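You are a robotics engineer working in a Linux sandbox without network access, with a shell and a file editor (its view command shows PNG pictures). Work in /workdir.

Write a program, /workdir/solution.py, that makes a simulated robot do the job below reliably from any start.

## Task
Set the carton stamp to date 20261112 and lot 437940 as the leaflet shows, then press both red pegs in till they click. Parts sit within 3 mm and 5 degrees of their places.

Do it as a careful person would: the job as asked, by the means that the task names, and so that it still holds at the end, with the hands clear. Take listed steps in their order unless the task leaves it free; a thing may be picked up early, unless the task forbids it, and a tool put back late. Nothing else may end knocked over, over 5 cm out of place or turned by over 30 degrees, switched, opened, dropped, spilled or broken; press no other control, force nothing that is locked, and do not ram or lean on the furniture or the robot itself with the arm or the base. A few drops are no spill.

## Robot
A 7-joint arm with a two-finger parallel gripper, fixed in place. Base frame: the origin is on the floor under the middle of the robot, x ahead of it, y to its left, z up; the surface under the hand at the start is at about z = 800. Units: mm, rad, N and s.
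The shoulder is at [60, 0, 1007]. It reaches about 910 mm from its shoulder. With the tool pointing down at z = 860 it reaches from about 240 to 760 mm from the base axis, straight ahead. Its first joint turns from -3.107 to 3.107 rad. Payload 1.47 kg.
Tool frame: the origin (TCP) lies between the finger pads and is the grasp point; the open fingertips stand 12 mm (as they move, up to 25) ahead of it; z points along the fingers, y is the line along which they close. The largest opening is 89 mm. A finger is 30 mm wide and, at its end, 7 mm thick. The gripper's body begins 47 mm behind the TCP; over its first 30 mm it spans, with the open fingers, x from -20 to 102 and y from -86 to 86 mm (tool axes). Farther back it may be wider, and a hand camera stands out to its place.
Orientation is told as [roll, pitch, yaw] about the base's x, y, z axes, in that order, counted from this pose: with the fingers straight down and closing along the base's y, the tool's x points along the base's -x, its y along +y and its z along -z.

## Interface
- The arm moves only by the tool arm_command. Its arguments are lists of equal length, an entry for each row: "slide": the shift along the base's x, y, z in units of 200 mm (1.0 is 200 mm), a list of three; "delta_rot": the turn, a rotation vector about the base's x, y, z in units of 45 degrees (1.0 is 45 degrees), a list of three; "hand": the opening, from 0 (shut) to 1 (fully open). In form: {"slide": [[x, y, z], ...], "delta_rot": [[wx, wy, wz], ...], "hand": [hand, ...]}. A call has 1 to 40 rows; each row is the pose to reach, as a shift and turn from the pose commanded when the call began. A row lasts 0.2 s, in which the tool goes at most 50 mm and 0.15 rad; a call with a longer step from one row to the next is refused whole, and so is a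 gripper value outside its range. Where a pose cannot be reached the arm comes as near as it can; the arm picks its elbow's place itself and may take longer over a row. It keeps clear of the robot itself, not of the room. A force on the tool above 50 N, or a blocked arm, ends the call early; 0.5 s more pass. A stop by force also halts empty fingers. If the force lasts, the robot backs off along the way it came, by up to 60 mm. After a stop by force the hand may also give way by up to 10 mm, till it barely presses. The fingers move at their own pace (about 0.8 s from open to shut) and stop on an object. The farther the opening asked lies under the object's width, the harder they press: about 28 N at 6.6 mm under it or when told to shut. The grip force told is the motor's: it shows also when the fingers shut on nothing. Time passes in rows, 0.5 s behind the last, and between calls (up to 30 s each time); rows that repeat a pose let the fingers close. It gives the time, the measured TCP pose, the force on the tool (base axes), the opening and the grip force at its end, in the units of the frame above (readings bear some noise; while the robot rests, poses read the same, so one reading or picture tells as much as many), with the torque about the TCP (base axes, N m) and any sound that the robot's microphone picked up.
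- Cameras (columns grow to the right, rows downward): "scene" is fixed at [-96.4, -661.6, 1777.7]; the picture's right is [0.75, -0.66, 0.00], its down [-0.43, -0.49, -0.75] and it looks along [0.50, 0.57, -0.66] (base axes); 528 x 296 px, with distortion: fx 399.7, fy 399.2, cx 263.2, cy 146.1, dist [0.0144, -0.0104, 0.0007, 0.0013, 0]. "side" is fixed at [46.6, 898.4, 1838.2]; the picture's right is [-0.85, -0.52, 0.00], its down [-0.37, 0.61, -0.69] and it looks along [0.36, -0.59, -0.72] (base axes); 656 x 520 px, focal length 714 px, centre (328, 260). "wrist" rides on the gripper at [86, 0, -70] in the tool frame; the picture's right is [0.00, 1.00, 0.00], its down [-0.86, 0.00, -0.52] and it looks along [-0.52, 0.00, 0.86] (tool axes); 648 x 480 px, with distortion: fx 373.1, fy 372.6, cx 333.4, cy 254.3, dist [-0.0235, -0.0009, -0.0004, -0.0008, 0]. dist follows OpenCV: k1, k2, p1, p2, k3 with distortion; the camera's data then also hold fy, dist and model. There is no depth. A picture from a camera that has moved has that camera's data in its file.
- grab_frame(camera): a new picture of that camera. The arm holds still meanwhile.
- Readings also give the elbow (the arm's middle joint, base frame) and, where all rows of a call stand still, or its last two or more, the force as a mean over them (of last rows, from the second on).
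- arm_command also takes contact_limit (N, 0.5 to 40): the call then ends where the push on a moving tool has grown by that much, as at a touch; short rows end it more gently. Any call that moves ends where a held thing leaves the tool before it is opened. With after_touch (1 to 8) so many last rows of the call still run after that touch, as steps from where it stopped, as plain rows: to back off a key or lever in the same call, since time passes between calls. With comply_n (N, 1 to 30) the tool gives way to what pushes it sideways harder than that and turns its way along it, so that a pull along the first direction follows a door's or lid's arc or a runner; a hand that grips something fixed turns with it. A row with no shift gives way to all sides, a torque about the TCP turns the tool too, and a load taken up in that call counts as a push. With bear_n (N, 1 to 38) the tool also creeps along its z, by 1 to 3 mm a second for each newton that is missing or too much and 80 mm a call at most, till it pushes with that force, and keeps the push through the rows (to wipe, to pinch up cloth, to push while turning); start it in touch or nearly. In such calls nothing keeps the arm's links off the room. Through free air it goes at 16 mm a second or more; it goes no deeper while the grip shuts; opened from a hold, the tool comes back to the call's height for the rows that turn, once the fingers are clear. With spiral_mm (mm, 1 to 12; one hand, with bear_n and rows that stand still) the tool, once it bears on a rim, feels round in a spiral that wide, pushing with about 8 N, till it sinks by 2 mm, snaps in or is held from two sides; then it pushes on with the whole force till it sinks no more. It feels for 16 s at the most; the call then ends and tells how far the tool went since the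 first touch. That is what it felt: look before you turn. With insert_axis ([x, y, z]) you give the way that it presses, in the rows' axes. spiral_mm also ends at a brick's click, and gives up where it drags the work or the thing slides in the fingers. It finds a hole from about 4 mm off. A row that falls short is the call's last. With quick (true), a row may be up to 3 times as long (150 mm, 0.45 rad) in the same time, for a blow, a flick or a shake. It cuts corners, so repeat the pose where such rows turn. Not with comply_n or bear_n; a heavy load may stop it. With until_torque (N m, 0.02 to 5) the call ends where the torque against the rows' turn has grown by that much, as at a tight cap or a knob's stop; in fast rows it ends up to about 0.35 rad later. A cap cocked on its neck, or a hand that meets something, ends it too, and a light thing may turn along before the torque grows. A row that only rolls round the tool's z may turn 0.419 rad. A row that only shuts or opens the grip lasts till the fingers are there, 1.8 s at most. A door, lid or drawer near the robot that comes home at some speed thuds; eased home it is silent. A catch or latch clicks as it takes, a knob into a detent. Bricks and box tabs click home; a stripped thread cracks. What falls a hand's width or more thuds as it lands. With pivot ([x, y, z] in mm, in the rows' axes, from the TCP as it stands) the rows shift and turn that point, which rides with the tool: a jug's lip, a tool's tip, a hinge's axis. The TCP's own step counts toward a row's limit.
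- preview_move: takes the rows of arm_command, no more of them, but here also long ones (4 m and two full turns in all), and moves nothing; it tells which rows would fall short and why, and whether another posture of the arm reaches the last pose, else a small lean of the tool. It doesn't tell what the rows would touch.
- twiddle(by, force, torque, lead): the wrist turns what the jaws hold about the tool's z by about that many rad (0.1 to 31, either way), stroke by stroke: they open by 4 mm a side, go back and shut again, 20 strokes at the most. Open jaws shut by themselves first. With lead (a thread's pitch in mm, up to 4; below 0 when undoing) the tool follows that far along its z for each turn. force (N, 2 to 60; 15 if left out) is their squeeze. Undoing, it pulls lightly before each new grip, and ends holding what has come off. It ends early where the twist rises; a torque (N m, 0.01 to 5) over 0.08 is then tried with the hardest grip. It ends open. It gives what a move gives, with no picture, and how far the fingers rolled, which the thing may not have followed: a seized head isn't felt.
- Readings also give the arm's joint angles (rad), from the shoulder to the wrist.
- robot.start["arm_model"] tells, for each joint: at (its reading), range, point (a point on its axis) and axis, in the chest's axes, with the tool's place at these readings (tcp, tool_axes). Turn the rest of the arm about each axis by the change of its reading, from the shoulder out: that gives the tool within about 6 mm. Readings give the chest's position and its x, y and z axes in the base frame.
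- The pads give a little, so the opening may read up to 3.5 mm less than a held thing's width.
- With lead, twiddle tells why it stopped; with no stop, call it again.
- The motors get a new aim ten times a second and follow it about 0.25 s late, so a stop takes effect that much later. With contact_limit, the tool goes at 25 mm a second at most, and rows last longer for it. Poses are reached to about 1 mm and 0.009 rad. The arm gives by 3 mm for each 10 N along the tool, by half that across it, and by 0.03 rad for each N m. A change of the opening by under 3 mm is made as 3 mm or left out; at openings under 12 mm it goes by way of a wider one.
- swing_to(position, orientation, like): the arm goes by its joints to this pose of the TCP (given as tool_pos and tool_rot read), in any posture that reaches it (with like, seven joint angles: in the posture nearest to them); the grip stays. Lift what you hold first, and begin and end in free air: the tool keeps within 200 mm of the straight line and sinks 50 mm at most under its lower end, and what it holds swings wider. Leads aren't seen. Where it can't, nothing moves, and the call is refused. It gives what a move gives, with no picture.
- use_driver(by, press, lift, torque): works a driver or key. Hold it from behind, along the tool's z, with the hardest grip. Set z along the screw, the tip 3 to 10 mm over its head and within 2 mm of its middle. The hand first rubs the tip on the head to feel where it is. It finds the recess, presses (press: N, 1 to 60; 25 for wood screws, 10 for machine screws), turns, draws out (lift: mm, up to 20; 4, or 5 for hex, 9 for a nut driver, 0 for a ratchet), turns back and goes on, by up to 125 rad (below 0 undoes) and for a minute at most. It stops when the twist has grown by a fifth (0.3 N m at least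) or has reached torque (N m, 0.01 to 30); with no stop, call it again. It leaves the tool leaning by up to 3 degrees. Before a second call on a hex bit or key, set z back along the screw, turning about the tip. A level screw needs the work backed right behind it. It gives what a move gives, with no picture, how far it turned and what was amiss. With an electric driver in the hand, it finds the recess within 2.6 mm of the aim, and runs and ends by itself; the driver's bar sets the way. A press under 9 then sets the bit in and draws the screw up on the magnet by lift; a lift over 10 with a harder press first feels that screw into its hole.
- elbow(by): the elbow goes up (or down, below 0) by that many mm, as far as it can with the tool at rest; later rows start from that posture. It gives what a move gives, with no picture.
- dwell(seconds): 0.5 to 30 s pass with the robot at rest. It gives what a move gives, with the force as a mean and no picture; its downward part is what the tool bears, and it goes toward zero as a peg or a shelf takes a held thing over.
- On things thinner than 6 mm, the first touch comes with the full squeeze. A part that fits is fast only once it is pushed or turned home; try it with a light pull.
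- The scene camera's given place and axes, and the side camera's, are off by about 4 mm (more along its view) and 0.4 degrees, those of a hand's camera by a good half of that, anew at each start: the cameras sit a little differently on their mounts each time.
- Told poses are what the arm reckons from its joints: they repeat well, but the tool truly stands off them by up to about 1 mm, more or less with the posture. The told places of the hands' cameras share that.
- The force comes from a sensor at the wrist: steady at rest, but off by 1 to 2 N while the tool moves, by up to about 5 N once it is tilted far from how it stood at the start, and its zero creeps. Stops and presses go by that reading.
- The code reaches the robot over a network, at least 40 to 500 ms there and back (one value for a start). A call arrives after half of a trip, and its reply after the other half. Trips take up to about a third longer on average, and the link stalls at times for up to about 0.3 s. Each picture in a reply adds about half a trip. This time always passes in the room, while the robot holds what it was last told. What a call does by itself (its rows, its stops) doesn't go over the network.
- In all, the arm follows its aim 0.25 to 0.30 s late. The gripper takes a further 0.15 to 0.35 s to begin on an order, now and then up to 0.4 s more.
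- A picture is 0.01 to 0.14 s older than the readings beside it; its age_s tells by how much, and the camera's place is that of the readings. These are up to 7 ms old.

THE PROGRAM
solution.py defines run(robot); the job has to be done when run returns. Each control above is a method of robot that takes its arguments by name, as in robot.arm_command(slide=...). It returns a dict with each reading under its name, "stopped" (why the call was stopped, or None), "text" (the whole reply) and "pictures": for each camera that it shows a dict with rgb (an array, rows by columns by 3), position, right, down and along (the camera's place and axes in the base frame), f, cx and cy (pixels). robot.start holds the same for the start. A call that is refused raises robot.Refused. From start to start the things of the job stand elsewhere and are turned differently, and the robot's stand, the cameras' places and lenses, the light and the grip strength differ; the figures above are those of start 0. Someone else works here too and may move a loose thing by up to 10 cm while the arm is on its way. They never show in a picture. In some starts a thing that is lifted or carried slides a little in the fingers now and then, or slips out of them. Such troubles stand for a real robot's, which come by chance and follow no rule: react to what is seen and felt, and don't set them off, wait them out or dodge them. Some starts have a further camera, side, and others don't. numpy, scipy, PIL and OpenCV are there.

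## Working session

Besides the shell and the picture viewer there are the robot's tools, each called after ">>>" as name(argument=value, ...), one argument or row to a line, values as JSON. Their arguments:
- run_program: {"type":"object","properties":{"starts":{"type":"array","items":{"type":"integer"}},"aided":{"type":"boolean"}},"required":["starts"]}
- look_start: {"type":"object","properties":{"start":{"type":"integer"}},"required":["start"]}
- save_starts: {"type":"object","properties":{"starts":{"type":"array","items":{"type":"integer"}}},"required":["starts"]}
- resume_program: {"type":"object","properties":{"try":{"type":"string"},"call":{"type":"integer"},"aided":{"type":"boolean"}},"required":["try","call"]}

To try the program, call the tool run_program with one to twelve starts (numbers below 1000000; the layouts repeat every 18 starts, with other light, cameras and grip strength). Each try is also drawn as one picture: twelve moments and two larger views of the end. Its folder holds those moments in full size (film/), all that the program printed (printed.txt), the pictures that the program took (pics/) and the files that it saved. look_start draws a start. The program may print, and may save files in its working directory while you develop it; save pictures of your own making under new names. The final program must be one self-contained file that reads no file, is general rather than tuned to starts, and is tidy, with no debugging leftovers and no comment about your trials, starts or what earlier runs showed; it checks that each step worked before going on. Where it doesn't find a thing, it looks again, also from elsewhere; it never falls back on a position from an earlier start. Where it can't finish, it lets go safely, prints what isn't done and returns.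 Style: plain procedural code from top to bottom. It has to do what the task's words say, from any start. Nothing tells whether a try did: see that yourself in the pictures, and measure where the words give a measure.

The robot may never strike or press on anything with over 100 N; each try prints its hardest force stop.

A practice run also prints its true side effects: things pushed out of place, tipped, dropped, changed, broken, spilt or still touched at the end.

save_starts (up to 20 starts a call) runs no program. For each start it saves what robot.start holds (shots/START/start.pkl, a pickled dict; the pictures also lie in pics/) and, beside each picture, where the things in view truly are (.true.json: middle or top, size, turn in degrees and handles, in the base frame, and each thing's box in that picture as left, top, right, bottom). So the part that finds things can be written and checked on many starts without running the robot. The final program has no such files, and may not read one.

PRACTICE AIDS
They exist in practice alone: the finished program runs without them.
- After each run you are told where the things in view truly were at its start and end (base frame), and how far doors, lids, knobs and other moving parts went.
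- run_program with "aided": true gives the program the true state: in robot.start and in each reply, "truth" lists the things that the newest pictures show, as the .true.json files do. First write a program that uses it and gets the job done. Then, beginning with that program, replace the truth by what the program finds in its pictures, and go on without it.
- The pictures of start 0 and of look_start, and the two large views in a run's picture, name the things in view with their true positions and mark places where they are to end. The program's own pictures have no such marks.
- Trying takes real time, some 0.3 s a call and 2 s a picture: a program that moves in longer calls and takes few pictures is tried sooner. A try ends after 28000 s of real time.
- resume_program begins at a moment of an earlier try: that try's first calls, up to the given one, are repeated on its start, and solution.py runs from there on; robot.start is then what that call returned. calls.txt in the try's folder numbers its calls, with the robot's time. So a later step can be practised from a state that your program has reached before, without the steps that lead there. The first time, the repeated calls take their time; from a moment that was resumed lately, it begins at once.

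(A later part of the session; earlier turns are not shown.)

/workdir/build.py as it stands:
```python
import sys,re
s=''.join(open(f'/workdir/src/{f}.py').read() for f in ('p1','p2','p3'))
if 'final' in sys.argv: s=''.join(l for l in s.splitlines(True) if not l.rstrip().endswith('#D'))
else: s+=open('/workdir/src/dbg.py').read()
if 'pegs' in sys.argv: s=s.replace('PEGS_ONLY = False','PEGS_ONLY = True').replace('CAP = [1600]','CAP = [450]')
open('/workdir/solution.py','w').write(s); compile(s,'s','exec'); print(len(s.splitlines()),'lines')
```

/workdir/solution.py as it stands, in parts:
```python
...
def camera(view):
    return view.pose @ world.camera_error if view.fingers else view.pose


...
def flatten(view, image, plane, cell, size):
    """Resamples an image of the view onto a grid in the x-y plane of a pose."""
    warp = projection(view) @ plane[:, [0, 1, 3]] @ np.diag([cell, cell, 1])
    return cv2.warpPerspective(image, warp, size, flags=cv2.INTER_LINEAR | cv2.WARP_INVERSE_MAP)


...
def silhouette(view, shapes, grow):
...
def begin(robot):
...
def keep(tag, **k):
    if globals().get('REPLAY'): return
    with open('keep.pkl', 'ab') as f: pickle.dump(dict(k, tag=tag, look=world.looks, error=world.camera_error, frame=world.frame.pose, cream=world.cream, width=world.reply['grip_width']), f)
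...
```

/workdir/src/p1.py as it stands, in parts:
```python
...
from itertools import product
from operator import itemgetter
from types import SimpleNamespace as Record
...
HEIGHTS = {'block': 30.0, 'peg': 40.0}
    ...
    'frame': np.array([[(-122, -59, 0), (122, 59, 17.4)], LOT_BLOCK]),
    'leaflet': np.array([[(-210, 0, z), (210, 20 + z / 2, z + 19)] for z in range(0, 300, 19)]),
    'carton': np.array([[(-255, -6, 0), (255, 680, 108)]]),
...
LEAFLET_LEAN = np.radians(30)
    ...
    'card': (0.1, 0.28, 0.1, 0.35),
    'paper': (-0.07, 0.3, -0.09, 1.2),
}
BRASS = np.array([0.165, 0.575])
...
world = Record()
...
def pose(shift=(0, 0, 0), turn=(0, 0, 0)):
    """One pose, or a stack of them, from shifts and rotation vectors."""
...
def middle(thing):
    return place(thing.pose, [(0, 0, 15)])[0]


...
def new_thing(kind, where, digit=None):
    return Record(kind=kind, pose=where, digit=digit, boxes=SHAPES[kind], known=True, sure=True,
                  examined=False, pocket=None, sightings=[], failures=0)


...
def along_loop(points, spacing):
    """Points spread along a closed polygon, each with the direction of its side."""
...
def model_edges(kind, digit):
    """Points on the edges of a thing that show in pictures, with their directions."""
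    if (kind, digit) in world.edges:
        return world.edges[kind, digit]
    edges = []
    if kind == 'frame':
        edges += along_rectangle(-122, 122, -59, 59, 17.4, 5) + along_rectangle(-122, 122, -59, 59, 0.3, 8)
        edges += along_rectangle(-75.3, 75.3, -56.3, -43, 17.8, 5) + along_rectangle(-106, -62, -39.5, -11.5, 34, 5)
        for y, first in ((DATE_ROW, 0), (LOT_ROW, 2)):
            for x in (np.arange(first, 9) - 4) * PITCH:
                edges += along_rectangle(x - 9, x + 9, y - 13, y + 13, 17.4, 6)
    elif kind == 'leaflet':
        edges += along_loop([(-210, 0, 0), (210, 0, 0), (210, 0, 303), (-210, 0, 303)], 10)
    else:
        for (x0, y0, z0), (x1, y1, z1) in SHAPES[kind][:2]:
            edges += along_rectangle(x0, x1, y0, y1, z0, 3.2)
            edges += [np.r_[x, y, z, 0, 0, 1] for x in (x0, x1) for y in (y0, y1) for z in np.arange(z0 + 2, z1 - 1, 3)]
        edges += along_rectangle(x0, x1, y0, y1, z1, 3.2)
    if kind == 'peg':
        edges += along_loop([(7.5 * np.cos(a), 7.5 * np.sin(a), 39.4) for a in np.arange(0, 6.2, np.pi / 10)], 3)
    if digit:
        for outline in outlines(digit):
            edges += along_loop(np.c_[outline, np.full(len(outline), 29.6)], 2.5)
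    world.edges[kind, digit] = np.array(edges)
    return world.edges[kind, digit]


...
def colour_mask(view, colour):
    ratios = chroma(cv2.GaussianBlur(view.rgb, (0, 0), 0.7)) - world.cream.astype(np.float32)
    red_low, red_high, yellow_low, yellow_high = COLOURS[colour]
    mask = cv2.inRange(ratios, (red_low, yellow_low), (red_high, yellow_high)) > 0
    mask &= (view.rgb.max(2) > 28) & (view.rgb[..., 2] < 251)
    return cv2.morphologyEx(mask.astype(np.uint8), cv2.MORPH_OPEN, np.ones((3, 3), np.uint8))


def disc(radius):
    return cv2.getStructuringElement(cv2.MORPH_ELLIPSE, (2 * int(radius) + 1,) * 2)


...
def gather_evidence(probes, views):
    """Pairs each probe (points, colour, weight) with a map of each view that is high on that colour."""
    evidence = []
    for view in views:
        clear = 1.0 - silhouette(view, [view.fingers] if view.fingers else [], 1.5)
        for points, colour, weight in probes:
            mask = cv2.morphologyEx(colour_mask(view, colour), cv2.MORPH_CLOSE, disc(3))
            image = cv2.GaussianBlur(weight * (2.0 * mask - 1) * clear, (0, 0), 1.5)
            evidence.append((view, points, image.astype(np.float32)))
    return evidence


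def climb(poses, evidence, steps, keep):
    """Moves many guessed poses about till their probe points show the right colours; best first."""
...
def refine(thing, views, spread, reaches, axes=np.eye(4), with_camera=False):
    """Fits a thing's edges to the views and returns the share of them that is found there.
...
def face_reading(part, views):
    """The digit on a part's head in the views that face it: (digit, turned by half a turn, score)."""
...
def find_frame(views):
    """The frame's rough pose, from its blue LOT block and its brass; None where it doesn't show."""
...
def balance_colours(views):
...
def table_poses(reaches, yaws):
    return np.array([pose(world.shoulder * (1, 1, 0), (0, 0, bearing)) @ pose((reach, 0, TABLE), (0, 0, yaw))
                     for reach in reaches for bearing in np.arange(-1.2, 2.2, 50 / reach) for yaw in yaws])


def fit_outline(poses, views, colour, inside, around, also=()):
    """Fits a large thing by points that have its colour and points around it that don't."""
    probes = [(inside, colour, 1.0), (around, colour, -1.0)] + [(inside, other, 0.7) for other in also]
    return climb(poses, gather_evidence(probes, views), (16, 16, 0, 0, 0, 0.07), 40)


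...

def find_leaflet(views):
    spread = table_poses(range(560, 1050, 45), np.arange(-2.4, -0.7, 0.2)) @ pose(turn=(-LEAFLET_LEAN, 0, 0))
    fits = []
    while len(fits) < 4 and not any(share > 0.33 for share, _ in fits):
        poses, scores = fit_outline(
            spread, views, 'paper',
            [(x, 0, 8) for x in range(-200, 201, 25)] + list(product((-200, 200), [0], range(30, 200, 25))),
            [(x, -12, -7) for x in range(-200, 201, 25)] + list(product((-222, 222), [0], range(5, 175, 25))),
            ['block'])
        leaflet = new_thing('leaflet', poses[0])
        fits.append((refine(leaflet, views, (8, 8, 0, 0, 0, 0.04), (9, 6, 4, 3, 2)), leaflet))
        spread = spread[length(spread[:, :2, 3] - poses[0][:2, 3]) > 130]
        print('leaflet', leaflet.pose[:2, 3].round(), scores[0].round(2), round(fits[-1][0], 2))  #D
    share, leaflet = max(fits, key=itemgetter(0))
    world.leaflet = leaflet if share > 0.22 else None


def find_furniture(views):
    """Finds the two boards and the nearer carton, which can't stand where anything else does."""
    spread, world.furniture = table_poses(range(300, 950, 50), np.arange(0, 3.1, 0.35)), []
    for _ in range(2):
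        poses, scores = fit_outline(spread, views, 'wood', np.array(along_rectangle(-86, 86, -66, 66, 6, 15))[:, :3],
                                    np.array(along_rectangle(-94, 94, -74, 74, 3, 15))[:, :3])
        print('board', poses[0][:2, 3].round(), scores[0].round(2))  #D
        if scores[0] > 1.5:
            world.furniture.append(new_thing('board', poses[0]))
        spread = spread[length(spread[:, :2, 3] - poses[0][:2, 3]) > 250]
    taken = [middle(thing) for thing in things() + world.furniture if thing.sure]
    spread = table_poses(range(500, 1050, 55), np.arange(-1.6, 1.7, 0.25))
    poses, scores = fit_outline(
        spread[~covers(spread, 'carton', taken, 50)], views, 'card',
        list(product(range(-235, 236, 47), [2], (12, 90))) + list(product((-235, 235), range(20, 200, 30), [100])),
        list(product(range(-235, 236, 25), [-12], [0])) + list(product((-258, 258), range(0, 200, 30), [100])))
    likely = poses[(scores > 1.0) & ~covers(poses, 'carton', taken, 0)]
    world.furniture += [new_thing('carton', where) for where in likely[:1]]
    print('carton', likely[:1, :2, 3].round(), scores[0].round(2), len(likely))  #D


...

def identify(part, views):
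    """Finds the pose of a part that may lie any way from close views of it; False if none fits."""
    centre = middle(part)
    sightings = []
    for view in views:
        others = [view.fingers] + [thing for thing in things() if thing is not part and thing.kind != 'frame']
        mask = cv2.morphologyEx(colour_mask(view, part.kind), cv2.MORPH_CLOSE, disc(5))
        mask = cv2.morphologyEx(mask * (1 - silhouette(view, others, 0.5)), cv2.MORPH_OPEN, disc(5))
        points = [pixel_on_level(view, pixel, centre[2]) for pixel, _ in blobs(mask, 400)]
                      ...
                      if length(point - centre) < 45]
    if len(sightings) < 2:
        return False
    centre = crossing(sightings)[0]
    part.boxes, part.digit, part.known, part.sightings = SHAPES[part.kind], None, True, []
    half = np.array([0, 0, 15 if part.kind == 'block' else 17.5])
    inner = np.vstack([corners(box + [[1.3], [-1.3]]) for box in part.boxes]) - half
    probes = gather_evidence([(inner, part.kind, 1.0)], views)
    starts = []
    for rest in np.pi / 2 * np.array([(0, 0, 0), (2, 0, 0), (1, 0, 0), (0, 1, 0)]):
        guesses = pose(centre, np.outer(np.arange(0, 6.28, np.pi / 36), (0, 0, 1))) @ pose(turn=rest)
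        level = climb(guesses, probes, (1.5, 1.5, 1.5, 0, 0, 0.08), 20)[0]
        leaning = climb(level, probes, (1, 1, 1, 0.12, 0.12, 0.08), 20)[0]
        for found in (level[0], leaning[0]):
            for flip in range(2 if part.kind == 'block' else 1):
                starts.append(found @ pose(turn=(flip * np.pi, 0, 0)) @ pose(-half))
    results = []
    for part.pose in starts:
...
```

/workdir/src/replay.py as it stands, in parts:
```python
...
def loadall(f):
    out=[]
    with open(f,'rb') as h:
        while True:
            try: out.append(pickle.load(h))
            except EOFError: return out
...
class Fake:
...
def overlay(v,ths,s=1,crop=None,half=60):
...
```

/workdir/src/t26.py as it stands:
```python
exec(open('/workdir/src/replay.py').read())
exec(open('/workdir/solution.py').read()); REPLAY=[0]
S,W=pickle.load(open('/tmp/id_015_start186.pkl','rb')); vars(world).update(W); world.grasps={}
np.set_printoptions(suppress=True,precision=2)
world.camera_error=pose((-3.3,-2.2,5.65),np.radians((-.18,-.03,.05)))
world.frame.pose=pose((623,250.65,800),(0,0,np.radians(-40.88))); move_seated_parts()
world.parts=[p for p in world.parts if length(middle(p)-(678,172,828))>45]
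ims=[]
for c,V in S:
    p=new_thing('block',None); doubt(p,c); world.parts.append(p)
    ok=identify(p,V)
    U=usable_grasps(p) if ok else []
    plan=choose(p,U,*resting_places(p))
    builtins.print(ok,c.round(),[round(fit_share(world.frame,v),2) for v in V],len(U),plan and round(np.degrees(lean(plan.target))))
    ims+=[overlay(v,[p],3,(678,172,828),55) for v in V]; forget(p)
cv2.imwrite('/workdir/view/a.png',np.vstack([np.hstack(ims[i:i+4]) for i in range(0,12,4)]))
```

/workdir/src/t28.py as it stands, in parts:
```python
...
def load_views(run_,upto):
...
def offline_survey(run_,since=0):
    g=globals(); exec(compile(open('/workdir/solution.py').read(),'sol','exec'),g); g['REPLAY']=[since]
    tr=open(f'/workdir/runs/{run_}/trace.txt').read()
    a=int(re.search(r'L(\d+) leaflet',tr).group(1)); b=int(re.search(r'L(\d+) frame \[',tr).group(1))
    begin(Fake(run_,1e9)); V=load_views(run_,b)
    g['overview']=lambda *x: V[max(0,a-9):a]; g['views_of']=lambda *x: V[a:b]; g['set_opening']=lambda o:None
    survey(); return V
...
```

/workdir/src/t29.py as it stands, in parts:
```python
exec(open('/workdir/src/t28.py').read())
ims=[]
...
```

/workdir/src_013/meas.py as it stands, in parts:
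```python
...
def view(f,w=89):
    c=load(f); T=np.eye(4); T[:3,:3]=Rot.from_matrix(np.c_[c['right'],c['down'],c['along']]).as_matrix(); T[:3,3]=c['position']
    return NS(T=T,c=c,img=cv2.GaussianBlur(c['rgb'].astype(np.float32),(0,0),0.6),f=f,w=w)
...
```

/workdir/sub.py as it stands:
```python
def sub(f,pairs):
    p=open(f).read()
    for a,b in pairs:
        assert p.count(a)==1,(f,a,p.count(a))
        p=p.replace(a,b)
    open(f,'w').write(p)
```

View /workdir/view/a.png

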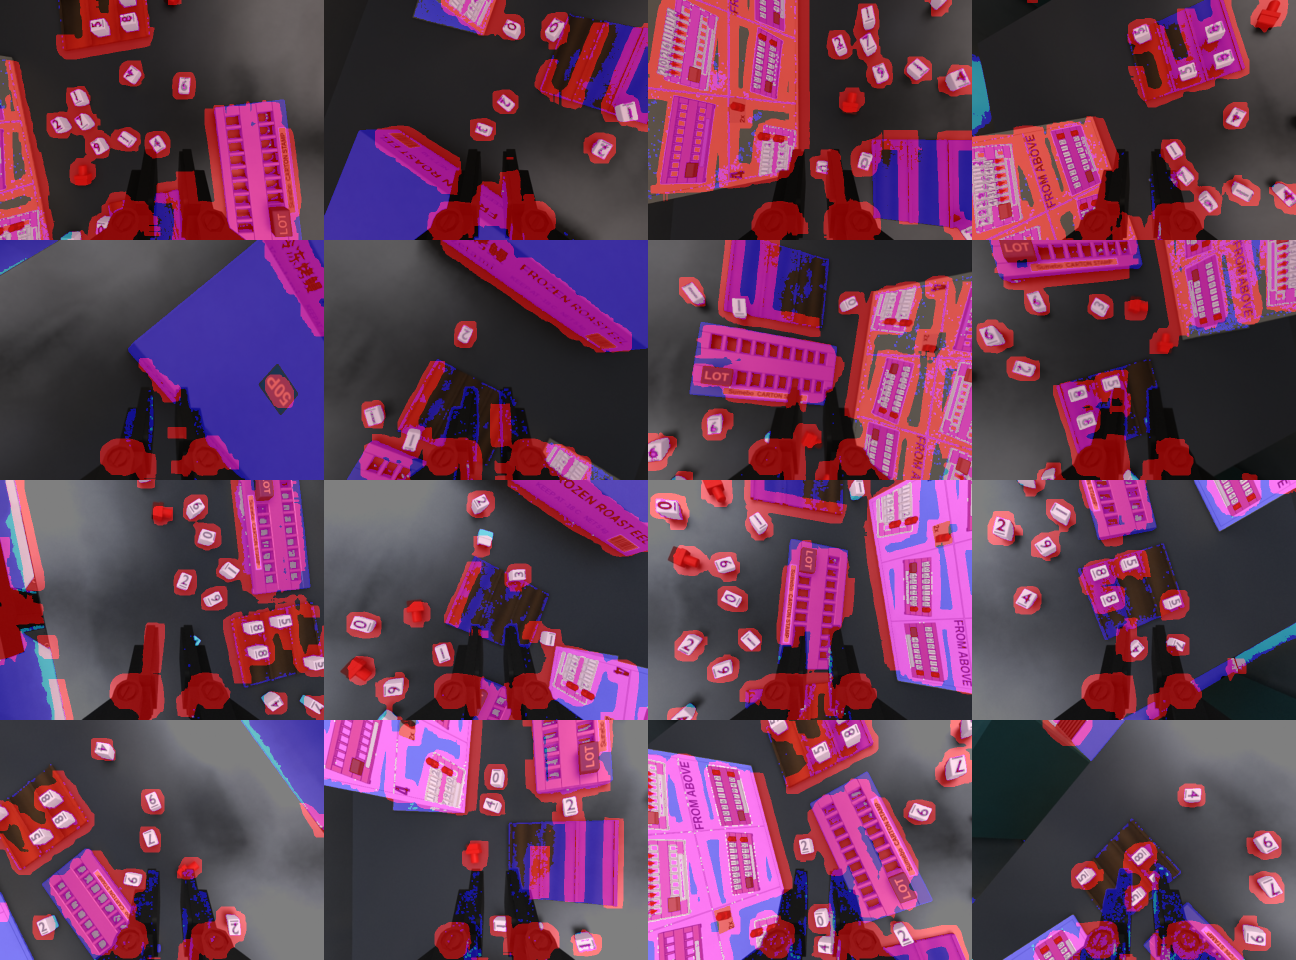

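```bash
cd /workdir && python3 - <<'EOF'
from sub import sub
sub('src/p1.py',[
("    'paper': (-0.07, 0.3, -0.09, 1.2),\n",""),
('''def disc(radius):''','''def print_mask(view):
    """Light areas with much dark print on them."""
    grey = view.rgb[..., 0]
    ink = grey < 0.85 * cv2.morphologyEx(grey, cv2.MORPH_CLOSE, disc(3))
    busy = cv2.blur(ink.astype(np.float32), (61, 61)) > 0.02
    return (busy & (grey > 0.7 * cv2.dilate(grey, np.ones((41, 41), np.uint8)))).astype(np.uint8)


def disc(radius):'''),
('''            mask = cv2.morphologyEx(colour_mask(view, colour), cv2.MORPH_CLOSE, disc(3))
            image = cv2''','''            mask = print_mask(view) if colour == 'print' else colour_mask(view, colour)
            mask = cv2.morphologyEx(mask, cv2.MORPH_CLOSE, disc(3))
            image = cv2'''),
('''def fit_outline(poses, views, colour, inside, around, also=()):
    """Fits a large thing by points that have its colour and points around it that don't."""
    probes = [(inside, colour, 1.0), (around, colour, -1.0)] + [(inside, other, 0.7) for other in also]
    return climb(poses, gather_evidence(probes, views), (16, 16, 0, 0, 0, 0.07), 40)
''','''def fit_outline(poses, views, colour, inside, around):
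    """Fits a large thing by points that have its colour and points around it that don't."""
    evidence = gather_evidence([(inside, colour, 1.0), (around, colour, -1.0)], views)
    return climb(poses, evidence, (16, 16, 0, 0, 0, 0.07), 40)
'''),
])
s=open('src/p1.py').read()
a=s.index('def find_leaflet'); b=s.index('def find_furniture')
s=s[:a]+'''def find_leaflet(views):
    spread = table_poses(range(560, 1050, 45), np.arange(-2.4, -0.7, 0.2)) @ pose(turn=(-LEAFLET_LEAN, 0, 0))
    inside = list(product(range(-200, 201, 25), [0], (8, 30, 70, 110, 150, 190)))
    around = [(x, -14, -8) for x in range(-200, 201, 25)] + list(product((-224, 224), [0], range(5, 175, 25)))
    poses, scores = fit_outline(spread, views, 'print', inside, around)
    leaflet, fits = new_thing('leaflet', poses[0]), []
    for shift in product((0, -10, 10), (0, -10, 10), [0]):
        leaflet.pose = pose(shift) @ poses[0]
        fits.append((refine(leaflet, views, (8, 8, 0, 0, 0, 0.04), (9, 6, 4, 3, 2)), leaflet.pose))
    share, leaflet.pose = max(fits, key=itemgetter(0))
    world.leaflet = leaflet if share > 0.2 else None
    print('leaflet', leaflet.pose[:2, 3].round(), (leaflet.pose - poses[0])[:2, 3].round(), scores[0].round(2), round(share, 2))  #D


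'''+s[b:]
open('src/p1.py','w').write(s)
EOF
python3 build.py
cat > src/t30.py <<'EOF'
exec(open('/workdir/src/t28.py').read())
for run_ in sys.argv[1:]:
    g=globals(); exec(compile(open('/workdir/solution.py').read(),'sol','exec'),g); REPLAY=[1e9]
    begin(Fake(run_,1e9)); V=load_views(run_,9)
    world.frame=new_thing('frame',find_frame(V)); balance_colours(V)
    refine(world.frame, V, (5, 5, 0, 0, 0, 0.03), (9, 7, 5, 4, 3, 2), with_camera=True)
    out=[]
    def print(*a): out.append(' '.join(map(str,a[1:])))
    for seed in range(2):
        world.random=np.random.default_rng(seed); world.leaflet=None; find_leaflet(V)
    builtins.print(run_[2:].replace('start',''),int(run_.split('start')[1])%18,' | '.join(out).replace('.]',']').replace('. ',' '),flush=True)
EOF
ls -d runs/01[2-5]*/ | cut -d/ -f2 | xargs -P2 -n20 python3 src/t30.py > /tmp/sv.txt 2>&1; sort -k2,2n /tmp/sv.txt | sed 's/  */ /g'
```

```text
1682 lines
2_0 0 [822 148] [-2 1] 2.88 0.53 | [821 148] [-0 1] 2.89 0.53
5_180 0 [822 139] [3 4] 2.85 0.54 | [822 139] [4 3] 2.85 0.54
2_1 1 [798 43] [-3 -8] 3.48 0.47 | [798 43] [-3 -8] 3.47 0.47
5_181 1 [800 41] [-1 -7] 3.15 0.54 | [800 41] [-1 -7] 3.15 0.53
2_2 2 [797 -15] [-1 -5] 3.49 0.6 | [797 -15] [-1 -5] 3.48 0.59
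5_182 2 [799 -22] [ 1 -12] 3.98 0.59 | [799 -22] [ 1 -13] 3.97 0.59
3_3 3 [822 13] [-4 -4] 3.45 0.56 | [822 13] [-4 -4] 3.45 0.57
5_183 3 [823 15] [ -3 -11] 3.03 0.49 | [823 15] [ -2 -12] 3.02 0.49
2_4 4 [828 -31] [2 3] 3.17 0.56 | [828 -31] [0 4] 3.15 0.57
3_4 4 [828 -30] [4 5] 3.17 0.69 | [828 -30] [2 5] 3.18 0.67
4_4 4 [829 -39] [ 4 -4] 3.17 0.59 | [828 -30] [1 5] 3.18 0.59
5_184 4 [827 -36] [4 6] 3.43 0.61 | [834 -26] [10 14] 3.44 0.61
2_5 5 [828 -46] [ 1 -3] 3.61 0.61 | [828 -46] [ 1 -3] 3.6 0.61
5_185 5 [828 -47] [ 4 -3] 3.35 0.58 | [828 -47] [ 5 -3] 3.34 0.58
3_6 6 [791 345] [ 1 -5] 2.63 0.67 | [791 345] [ 1 -4] 2.63 0.67
4_6 6 [791 345] [ 1 -3] 2.62 0.68 | [791 345] [ 1 -3] 2.62 0.68
5_186 6 [790 349] [ 3 -6] 2.86 0.61 | [790 349] [ 4 -6] 2.86 0.61
3_7 7 [794 48] [3 5] 3.36 0.58 | [794 48] [3 5] 3.36 0.59
4_7 7 [794 48] [3 6] 3.36 0.6 | [794 48] [2 6] 3.36 0.59
5_187 7 [804 49] [ 8 -4] 3.58 0.66 | [794 48] [ 1 -3] 3.58 0.62
2_8 8 [816 63] [1 3] 3.35 0.63 | [816 63] [-1 2] 3.35 0.63
5_188 8 [828 65] [ 4 -3] 3.29 0.57 | [828 64] [ 9 -2] 3.3 0.65
2_9 9 [680 493] [-4 2] 3.18 0.65 | [680 493] [-4 2] 3.18 0.65
5_189 9 [688 497] [8 7] 2.97 0.54 | [687 496] [7 6] 2.97 0.5
3_10 10 [877 38] [-1 -6] 2.57 0.79 | [877 38] [-0 -6] 2.59 0.79
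4_10 10 [877 41] [ 1 -7] 2.65 0.67 | [877 41] [ 1 -7] 2.65 0.67
2_11 11 [816 214] [12 -8] 3.19 0.79 | [809 228] [5 6] 3.19 0.63
3_11 11 [816 213] [11 -9] 3.26 0.77 | [808 227] [5 6] 3.24 0.63
4_11 11 [816 214] [11 -9] 3.21 0.79 | [816 214] [ 10 -10] 3.21 0.79
2_12 12 [934 57] [ 3 -3] 2.3 0.73 | [934 57] [ 3 -3] 2.3 0.73
3_12 12 [941 68] [10 8] 2.29 0.78 | [941 68] [9 8] 2.29 0.71
4_12 12 [932 66] [3 4] 2.26 0.71 | [932 66] [3 4] 2.26 0.71
2_13 13 [665 528] [9 7] 2.69 0.68 | [660 514] [ 3 -6] 2.69 0.61
2_14 14 [831 45] [-0 -7] 3.14 0.54 | [831 45] [-1 -7] 3.15 0.53
3_15 15 [823 -74] [ 3 -13] 3.26 0.69 | [823 -74] [ 3 -14] 3.26 0.71
4_15 15 [822 -66] [1 3] 3.28 0.64 | [822 -66] [1 2] 3.28 0.62
3_16 16 [829 -22] [4 5] 2.95 0.61 | [827 -22] [3 6] 2.95 0.59
4_16 16 [831 -21] [6 6] 2.96 0.65 | [831 -21] [6 6] 2.95 0.65
2_17 17 [495 679] [11 8] 2.78 0.64 | [495 679] [11 8] 2.78 0.64
```

```bash
cd /workdir && cat > src/t31.py <<'EOF'
exec(open('/workdir/src/t28.py').read())
ims=[]
for run_ in ('013_start10','013_start11','013_start15','012_start9'):
    g=globals(); exec(compile(open('/workdir/solution.py').read(),'sol','exec'),g); REPLAY=[1e9]
    begin(Fake(run_,1e9)); V=load_views(run_,9)
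    world.frame=new_thing('frame',find_frame(V)); balance_colours(V)
    refine(world.frame, V, (5, 5, 0, 0, 0, 0.03), (9, 7, 5, 4, 3, 2), with_camera=True)
    find_leaflet(V); L=world.leaflet
    pl=L.pose@pose((-240,0,330),(-np.pi/2,0,0))
    acc=np.zeros((360,480,3)); n=np.zeros((360,480,1))
    for v in V:
        m=flatten(v,1-silhouette(v,[v.fingers],2),pl,1,(480,360))[...,None]*(camera(v)[:3,3]-L.pose[:3,3]@np.eye(3))@L.pose[:3,1]*0 if 0 else flatten(v,1-silhouette(v,[v.fingers],2),pl,1,(480,360))[...,None].astype(float)
        w=m.sum()**3*m; acc+=w*flatten(v,v.rgb,pl,1,(480,360)); n+=w
    im=(acc/(n+1e-9)*1.4).clip(0,255).astype(np.uint8)[:,:,::-1].copy(); im=cv2.resize(im,None,fx=1.5,fy=1.5)
    for x in range(30,451,10): cv2.line(im,(int(x*1.5),495),(int(x*1.5),500+8*((x-240)%70==0)),(0,255,0))
    for z in range(0,301,10): cv2.line(im,(45,int((330-z)*1.5)),(40-8*(z%50==0),int((330-z)*1.5)),(0,255,0))
    ims.append(im)
cv2.imwrite('/workdir/view/a.png',np.vstack([np.hstack(ims[i:i+2]) for i in range(0,4,2)]))
EOF
python3 src/t31.py
```

```text
(no output)
```

View /workdir/view/a.png

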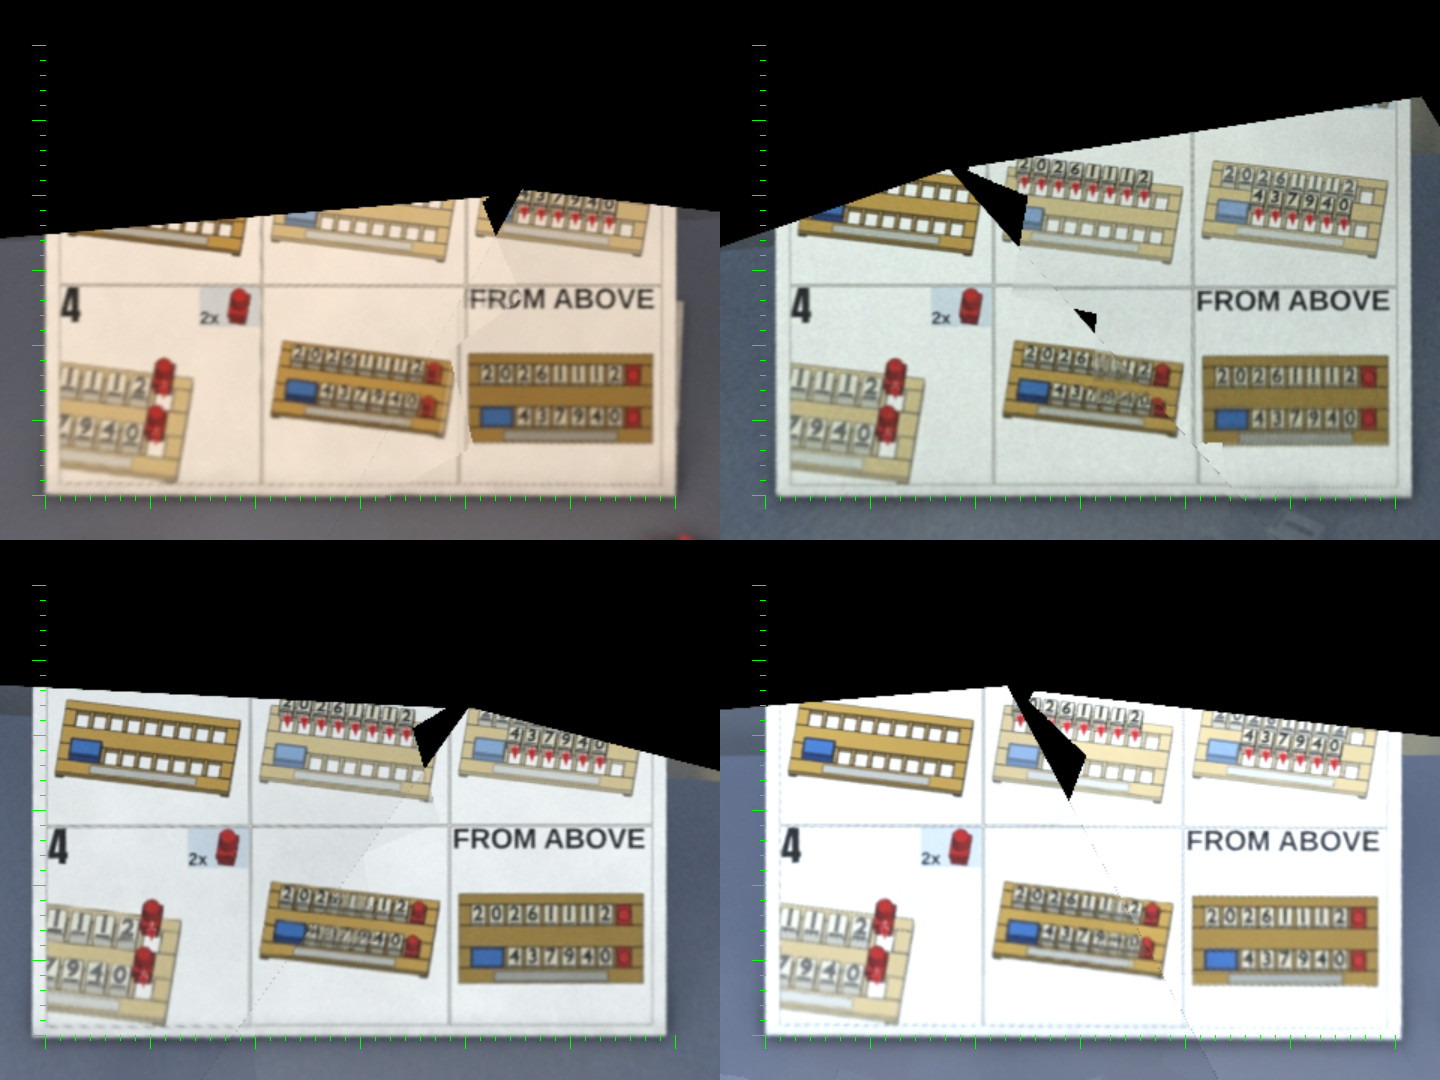

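```bash
cd /workdir && python3 - <<'EOF'
from sub import sub
sub('src/p1.py',[
('''        edges += along_loop([(-210, 0, 0), (210, 0, 0), (210, 0, 303), (-210, 0, 303)], 10)
''','''        for x, low, high in ((211.5, 0, 303), (202, 8, 140), (67, 8, 272)):
            edges += along_loop([(-x, 0, low), (x, 0, low), (x, 0, high), (-x, 0, high)], 10)
'''),
("[[(-210, 0, z), (210, 20 + z / 2, z + 19)]","[[(-213, 0, z), (213, 20 + z / 2, z + 19)]")])
EOF
python3 build.py; ls -d runs/01[2-5]*/ | cut -d/ -f2 | xargs -P2 -n20 python3 src/t30.py > /tmp/sv.txt 2>&1; sort -k2,2n /tmp/sv.txt | sed 's/  */ /g; s/\] \[[^]]*\] [0-9.]*/]/g' | awk '{k=$2; $1="";$2=""; a[k]=a[k] ";" $0} END{for(k in a) print k, a[k]}' | sort -n
```

```text
1683 lines
0 ;  [821 140] 0.65 | [821 140] 0.64;  [821 142] 0.68 | [821 142] 0.67
1 ;  [799 42] 0.66 | [799 42] 0.65;  [799 42] 0.6 | [799 41] 0.61
2 ;  [797 -15] 0.62 | [797 -15] 0.62;  [798 -14] 0.72 | [798 -14] 0.72
3 ;  [821 15] 0.66 | [821 15] 0.66;  [823 16] 0.63 | [823 17] 0.61
4 ;  [824 -32] 0.53 | [824 -32] 0.54;  [817 -35] 0.59 | [824 -32] 0.53;  [817 -35] 0.59 | [824 -31] 0.52;  [823 -33] 0.62 | [823 -33] 0.62
5 ;  [828 -47] 0.76 | [828 -47] 0.75;  [828 -48] 0.71 | [828 -48] 0.72
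6 ;  [793 345] 0.58 | [793 345] 0.58;  [793 345] 0.6 | [793 345] 0.6;  [791 348] 0.72 | [791 348] 0.73
7 ;  [794 48] 0.62 | [794 48] 0.62;  [794 48] 0.62 | [794 48] 0.61;  [795 49] 0.59 | [794 48] 0.65
8 ;  [816 65] 0.7 | [816 65] 0.69;  [816 67] 0.7 | [817 67] 0.69
9 ;  [680 493] 0.7 | [680 493] 0.7;  [681 487] 0.65 | [681 487] 0.67
10 ;  [878 39] 0.6 | [878 39] 0.61;  [877 42] 0.68 | [877 44] 0.66
11 ;  [807 220] 0.76 | [807 220] 0.76;  [807 219] 0.74 | [807 219] 0.68;  [807 220] 0.72 | [807 220] 0.72
12 ;  [934 57] 0.76 | [934 57] 0.76;  [932 58] 0.7 | [933 57] 0.71;  [934 56] 0.66 | [934 57] 0.72
13 ;  [658 517] 0.69 | [658 517] 0.68
14 ;  [830 45] 0.6 | [830 45] 0.61
15 ;  [823 -66] 0.76 | [823 -66] 0.75;  [823 -67] 0.76 | [823 -67] 0.76
16 ;  [830 -22] 0.59 | [827 -22] 0.65;  [828 -21] 0.64 | [828 -21] 0.65
17 ;  [488 670] 0.68 | [489 669] 0.64
```

```bash
cd /workdir && python3 - <<'EOF'
s=open('src/p1.py').read()
a=s.index("    starts = []\n    for rest in"); 
s=s[:a]+'''    turns = pose(centre, np.outer(np.arange(0, 6.28, np.pi / 36), (0, 0, 1)))
    starts = []
    for rest in np.pi / 2 * np.array([(0, 0, 0), (2, 0, 0), (1, 0, 0), (0, 1, 0)]):
        level = climb(turns @ pose(turn=rest), probes, (1.5, 1.5, 1.5, 0, 0, 0.08), 20)[0]
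        starts += [level[0], climb(level, probes, (1, 1, 1, 0.12, 0.12, 0.08), 20)[0][0]]
    fits = fit_part(part, np.array(starts) @ pose(-half), views)
    if fits[0].quality < 0.7:
        anyhow = pose(centre, Rotation.random(400, world.random).as_rotvec())
        starts = distinct(climb(anyhow, probes, (1.5, 1.5, 1.5, 0.1, 0.1, 0.1), 400)[0], 40)
        fits += fit_part(part, starts @ pose(-half), views)
    best = max(fits, key=attrgetter('quality'))
    part.pose, part.digit = best.pose, best.digit
    print('identify', part.kind, part.digit, np.round(sorted([fit.quality for fit in fits])[::-1][:6], 2), len(fits), middle(part).round(1), part.pose[2, :3].round(2))  #D
    part.sure = part.examined = best.quality > 0.42
    return part.sure
'''
s=s.replace('''def identify(part, views):''','''def distinct(poses, count):
    """The first poses that are turned clearly otherwise than those before them; half turns don't count."""
    chosen = []
    while len(poses) and len(chosen) < count:
        chosen.append(poses[0])
        poses = poses[abs((poses[:, :3, :3] * poses[0, :3, :3]).sum(1)).min(1) < 0.97]
    return np.array(chosen)


def fit_part(part, starts, views):
    """Fits a part's edges from each start, a block also end over end, and reads its digit; best first."""
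    if part.kind == 'block':
        starts = np.vstack([starts, starts @ pose((0, 0, HEIGHTS['block']), (np.pi, 0, 0))])
    fits = []
    for part.pose in starts:
        part.digit = None
        quality = refine(part, views, (3, 3, 3, 0.15, 0.15, 0.15), (6, 4, 3, 2, 1.5))
        digit, turned, score = face_reading(part, views) if part.kind == 'block' else (None, False, 0.0)
        if score > 0.75:
            part.digit, part.pose = digit, part.pose @ pose(turn=(0, 0, np.pi * turned))
            quality = max(quality, refine(part, views, (1, 1, 1, 0.05, 0.05, 0.05), (3, 2, 1.5)))
        fits.append(Record(quality=quality + 0.3 * max(0, score - 0.6), pose=part.pose, digit=part.digit))
    return sorted(fits, key=attrgetter('quality'), reverse=True)


def identify(part, views):''').replace('from operator import itemgetter','from operator import attrgetter, itemgetter')
open('src/p1.py','w').write(s)
EOF
python3 build.py; sed -i 's/^    ok=identify(p,V)/    import time; t=time.time(); ok=identify(p,V); builtins.print(round(time.time()-t,1),end=" ")/' src/t26.py; python3 src/t26.py
```

```text
1703 lines
664s L165 identify block 6 [0.81 0.76 0.57 0.56 0.53 0.52] 96 [679.2 172.5 829.1] [-0.03  0.6   0.8 ]
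4.8 True [671. 176. 823.] [np.float64(0.91), np.float64(0.51), np.float64(0.7), np.float64(0.53)] 386 0
664s L165 identify block 6 [0.79 0.74 0.55 0.51 0.5  0.49] 96 [679.2 172.3 829.7] [-0.    0.63  0.78]
4.7 True [686. 173. 815.] [np.float64(0.83), np.float64(0.81), np.float64(0.49), np.float64(0.81)] 392 0
664s L165 identify block 6 [0.86 0.57 0.57 0.57 0.57 0.55] 96 [679.4 172.5 829.8] [-0.02  0.61  0.79]
4.5 True [713. 158. 814.] [np.float64(0.66), np.float64(0.83), np.float64(0.78), np.float64(0.87)] 393 0
664s L165 identify block 6 [0.84 0.82 0.59 0.58 0.53 0.53] 96 [678.6 173.1 829. ] [-0.   0.6  0.8]
4.7 True [672. 173. 815.] [np.float64(0.73), np.float64(0.68), np.float64(0.84), np.float64(0.6)] 369 0
664s L165 identify block 6 [0.86 0.79 0.6  0.53 0.53 0.52] 96 [679.4 171.9 829.6] [-0.01  0.65  0.76]
4.7 True [682. 175. 815.] [np.float64(0.81), np.float64(0.88), np.float64(0.52), np.float64(0.81)] 401 0
664s L165 identify block 6 [0.81 0.55 0.53 0.52 0.42 0.42] 96 [678.5 172.9 829.1] [-0.01  0.6   0.8 ]
4.9 True [675. 176. 815.] [np.float64(0.73), np.float64(0.68), np.float64(0.8), np.float64(0.59)] 376 0
664s L165 identify block 6 [0.85 0.57 0.56 0.52 0.47 0.46] 96 [679.4 172.5 829.5] [-0.    0.61  0.79]
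4.7 True [714. 157. 814.] [np.float64(0.66), np.float64(0.81), np.float64(0.79), np.float64(0.9)] 378 0
```

```bash
cd /workdir && grep -h " identify " runs/01[2-5]*/trace.txt | python3 -c "
import sys,re,collections
D=collections.defaultdict(list)
for l in sys.stdin:
    m=re.search(r'identify (\w+) (\w+) ([0-9.]+) \[([0-9.]+)',l); D[m[1],m[2]!='None' and float(m[3])>.75].append(float(m[4]))
for k,v in D.items(): print(k,len(v),sorted(v)[:28],'...',sorted(v)[len(v)//2])
"; cat src/t22.py; python3 src/t22.py '01[45]*'
```

```text
('peg', False) 156 [0.32, 0.49, 0.5, 0.5, 0.51, 0.51, 0.54, 0.54, 0.55, 0.55, 0.55, 0.56, 0.56, 0.56, 0.57, 0.57, 0.57, 0.58, 0.58, 0.58, 0.59, 0.59, 0.59, 0.6, 0.6, 0.61, 0.61, 0.61] ... 0.66
('block', False) 35 [0.19, 0.37, 0.39, 0.4, 0.4, 0.41, 0.41, 0.42, 0.42, 0.42, 0.46, 0.47, 0.48, 0.49, 0.5, 0.5, 0.51, 0.51, 0.53, 0.54, 0.54, 0.55, 0.55, 0.55, 0.56, 0.56, 0.56, 0.58] ... 0.51
('block', True) 13 [0.49, 0.58, 0.59, 0.72, 0.76, 0.77, 0.79, 0.81, 0.83, 0.83, 0.84, 0.87, 0.93] ... 0.79
import re,glob,sys,numpy as np
np.set_printoptions(suppress=True,precision=2)
V=r'\[([^\]]*)\]'
f=lambda s:np.array(s.replace(',',' ').split(),float)
for pat in sys.argv[1:]:
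  rows=[]
  for d in sorted(glob.glob(f'/workdir/runs/{pat}/trace.txt')):
    cur=None; R=[]
    for l in open(d):
        m=re.search(r' in (\(.*?\)|peg|block) '+V+' '+V,l)
        if m: cur=dict(peg=m[1]=='peg' or ', 8)' in m[1],at=f(m[2]),first=f(m[3]),last=f(m[3]),n=0,sits=None); R.append(cur)
        m=re.search(r' (bear|spiral) '+V,l)
        if m and cur: cur['last']=f(m[2]); cur['n']+=1
        m=re.search(r' sits ([\d.]+) '+V,l)
        if m and cur and cur['sits'] is None: cur['sits']=f(m[2])
    rows+=R
  for peg in (0,1):
    R=[r for r in rows if r['peg']==peg and r['sits'] is not None]
    if not R: continue
    print(pat,'peg' if peg else 'block',len(R),'direct',sum(r['first'][2]<6.5 for r in R),'bear',sum(r['n']==1 for r in R),'spiral',sum(r['n']==2 for r in R))
    print('  sits',np.mean([r['sits'] for r in R],0),np.std([r['sits'] for r in R],0))
    for name,S in(('direct',[r for r in R if r['first'][2]<6.5]),('hit',[r for r in R if r['first'][2]>=6.5])):
        if S: print('  ',name,'first',np.mean([r['first'] for r in S],0),np.std([r['first'] for r in S],0),'last',np.mean([r['last'] for r in S],0),np.std([r['last'] for r in S],0))
01[45]* block 118 direct 87 bear 13 spiral 19
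  sits [-0.06  0.3   0.12] [0.3  0.27 0.39]
   direct first [-0.12  0.28 -0.08] [0.61 0.33 0.68] last [-0.12  0.28 -0.08] [0.61 0.33 0.68]
   hit first [-0.14  0.2  10.15] [0.77 0.37 1.23] last [-0.09  0.25  0.38] [1.18 0.62 2.15]
01[45]* peg 31 direct 3 bear 9 spiral 22
  sits [0.17 0.71 0.  ] [0.28 0.35 0.26]
   direct first [0.23 0.3  5.23] [0.4  0.37 0.56] last [0.57 0.47 4.53] [0.19 0.48 0.31]
   hit first [-0.05  0.39  9.64] [0.67 0.39 1.16] last [-0.2   0.19  4.57] [1.34 1.22 1.09]
```

```bash
cd /workdir && grep "L10[4-9] \|L110 " runs/015_start187/trace.txt | grep -v "SHORT\|press\|ease" | cut -c1-110 | sed 's/  */ /g'; cat > src/t32.py <<'EOF'
exec(open('/workdir/src/t28.py').read())
run_=sys.argv[1]; idx=list(map(int,sys.argv[2:]))
g=globals(); exec(compile(open('/workdir/solution.py').read(),'sol','exec'),g); REPLAY=[1e9]
begin(Fake(run_,1e9)); V=load_views(run_,max(idx)); K=loadall(f'/workdir/runs/{run_}/keep.pkl')
ims=[]
for k in K:
    if k['look'] in idx:
        v=V[k['look']-1]; world.camera_error=k['error']; world.frame=new_thing('frame',k['frame']); p=new_thing(k['kind'],k['part'],k['digit']); world.parts=[p]
        refine(p,[v],(1,.5,0,0,0,.03),(5,3,2,1.5),k['tool'])
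        c=middle(p); v2=Record(**vars(v)); v2.rgb=(255*(v.rgb/255.)**.6).astype(np.uint8)
        ims.append(np.vstack([overlay(v2,[],3,c,75),overlay(v2,[p],3,c,75)]))
cv2.imwrite('/workdir/view/a.png',np.hstack(ims))
EOF
python3 src/t32.py 015_start187 104 105 109
```

```text
732s L104 gripped 0.41 [0. 0. 0.1] [-0.2 0.2 0. ] [-0.4 0.4 0.2] [-0. 0.1 -0.1] 15.9
741s L105 grip 0.52 0.41 0.5 [0. 0. 0.2]
741s L105 frame (30.5, 8) 0.65 [0.2 0.6 0.7]
745s L105 in peg [ 0.1 -0.3 18.6] [-0.7 0.3 11.1] [-0.3, 0.5, 0.3] lean 0 15.6 ["stopped in row 7: the force 
748s L105 bear [-0.9 0.7 10.9] [-2.3, 1.9, 7.8] ['mean force: [-2.18, 1.83, 7.41]']
765s L105 spiral [-0.8 0.9 10. ] [-9.1, 1.5, 10.5] ['mean force: [-2.35, 2.37, 7.74]', 'the tool went since t
770s L106 grip 0.38 0.41 0.8 [0. 0. 0.1]
770s L106 frame (30.5, 8) 0.65 [0. 0.1 0.6]
774s L106 in peg [-0. -0. 18.6] [ 0.1 0.2 10.5] [0.2, 0.1, 0.2] lean 0 15.9 ["stopped in row 7: the force o
777s L106 bear [-0. 0.3 10.4] [-2.4, 0.2, 8.0] ['mean force: [-2.23, 0.07, 7.39]']
794s L106 spiral [-0.2 0.3 10. ] [-0.7, -1.1, 10.5] ['mean force: [0.59, 1.53, 7.66]', 'the tool went since t
803s L107 grip 0.41 0.41 0.6 [ 0. -0. 0.5]
803s L107 frame (30.5, 8) 0.7 [ 0.1 -0.3 0.6]
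810s L107 in peg [ 0.2 0.1 17.7] [-0.5 0.4 11.2] [-0.3, 1.4, 0.9] lean 0 15.9 ["stopped in row 6: the force 
813s L107 bear [-0.5 0.8 11. ] [-2.0, 2.8, 7.9] ['mean force: [-1.71, 2.7, 7.24]']
830s L107 spiral [-2.5 -1.5 11.3] [3.4, -2.0, 7.9] ['mean force: [0.24, 0.54, 7.55]', 'the tool went since the
840s L108 grip 0.49 0.41 0.2 [ 0. -0. 0.1]
840s L108 frame (30.5, 8) 0.69 [-0.2 0. 0.6]
847s L108 in peg [ 0.1 -0.1 18.4] [-0.3 -0.1 11. ] [0.2, 1.3, 0.1] lean 0 15.9 ["stopped in row 5: the force o
849s L108 bear [-0.4 1. 10.2] [-1.7, 2.6, 8.2] ['mean force: [-1.51, 2.23, 7.08]']
858s L108 spiral [-0.8 1.4 9.8] [-1.1, 1.1, 2.6] ['mean force: [-1.53, 1.35, 7.85]', 'the tool went since th
863s L109 grip 0.59 0.41 0.3 [ 0. -0. 0.2]
863s L109 frame (30.5, 8) 0.67 [ 0.2 -0. 0.7]
871s L109 in peg [ 0.3 -0.1 18.6] [-0.7 1. 9.6] [0.3, 0.8, 1.8] lean 0 15.9 ["stopped in row 7: the force o
873s L109 bear [-0.4 1.1 9. ] [-1.3, 1.9, 8.5] ['mean force: [-0.59, 1.78, 6.89]']
891s L109 spiral [-0.4 -2.7 5. ] [1.7, 0.8, 7.1] ['mean force: [0.36, 0.86, 7.57]', 'the tool went since the 
902s L110 sits 0.91 [0.3 0.5 0.4] 1.0
902s L110 examine peg None [ 472. -229. 814.]
```

View /workdir/view/a.png

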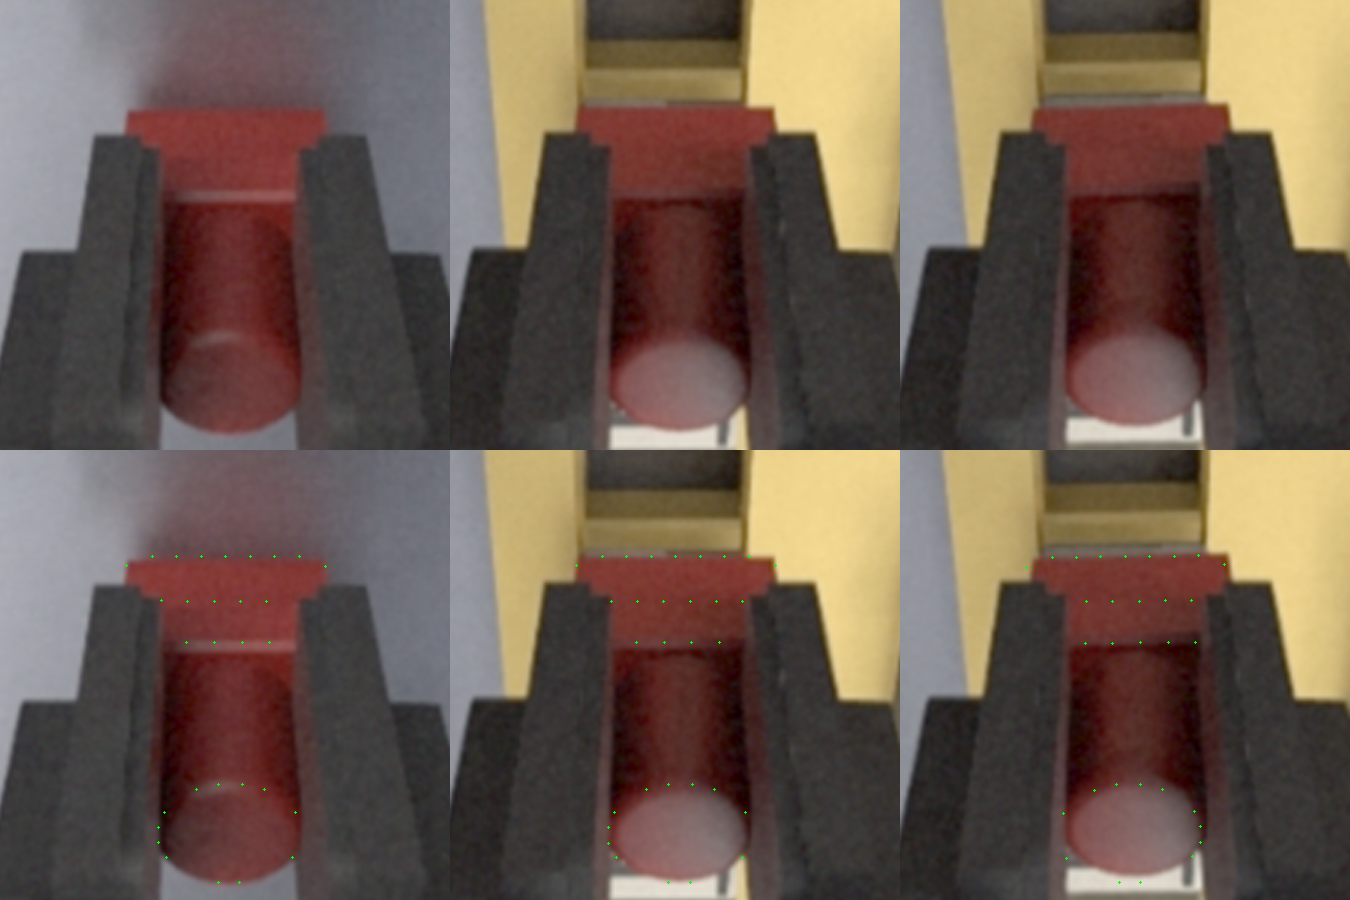

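```bash
cd /workdir && ls runs/015_start187 runs/015_start187/film | head -40; cat > src/t33.py <<'EOF'
exec(open('/workdir/src/t28.py').read())
import re
ims=[]
for run_ in sys.argv[1:]:
    g=globals(); exec(compile(open('/workdir/solution.py').read(),'sol','exec'),g); REPLAY=[1e9]
    tr=open(f'/workdir/runs/{run_}/trace.txt').read()
    M=list(re.finditer(r'L(\d+) identify peg.*?\] \[([^\]]*)\]',tr))
    begin(Fake(run_,1e9)); V=load_views(run_,int(M[1].group(1))); K=loadall(f'/workdir/runs/{run_}/keep.pkl'); world.camera_error=K[0]['error']
    for m in M[:2]:
        L=int(m.group(1)); c=np.array(m.group(2).split(),float)
        for v in V[L-4:L]:
            v.rgb=(255*(v.rgb/255.)**.6).astype(np.uint8); ims.append(overlay(v,[],3,c,55))
cv2.imwrite('/workdir/view/a.png',np.vstack([np.hstack(ims[i:i+4]) for i in range(0,len(ims),4)]))
EOF
python3 src/t33.py 015_start187 015_start181
```

```text
runs/015_start187:
calls.txt
film
film.png
keep.pkl
pics
printed.txt
replies.pkl
solution.py
trace.txt

runs/015_start187/film:
00_0s.png
01_43s.png
02_89s.png
03_128s.png
04_181s.png
05_255s.png
06_317s.png
07_436s.png
08_599s.png
09_743s.png
10_891s.png
11_1009s.png
```

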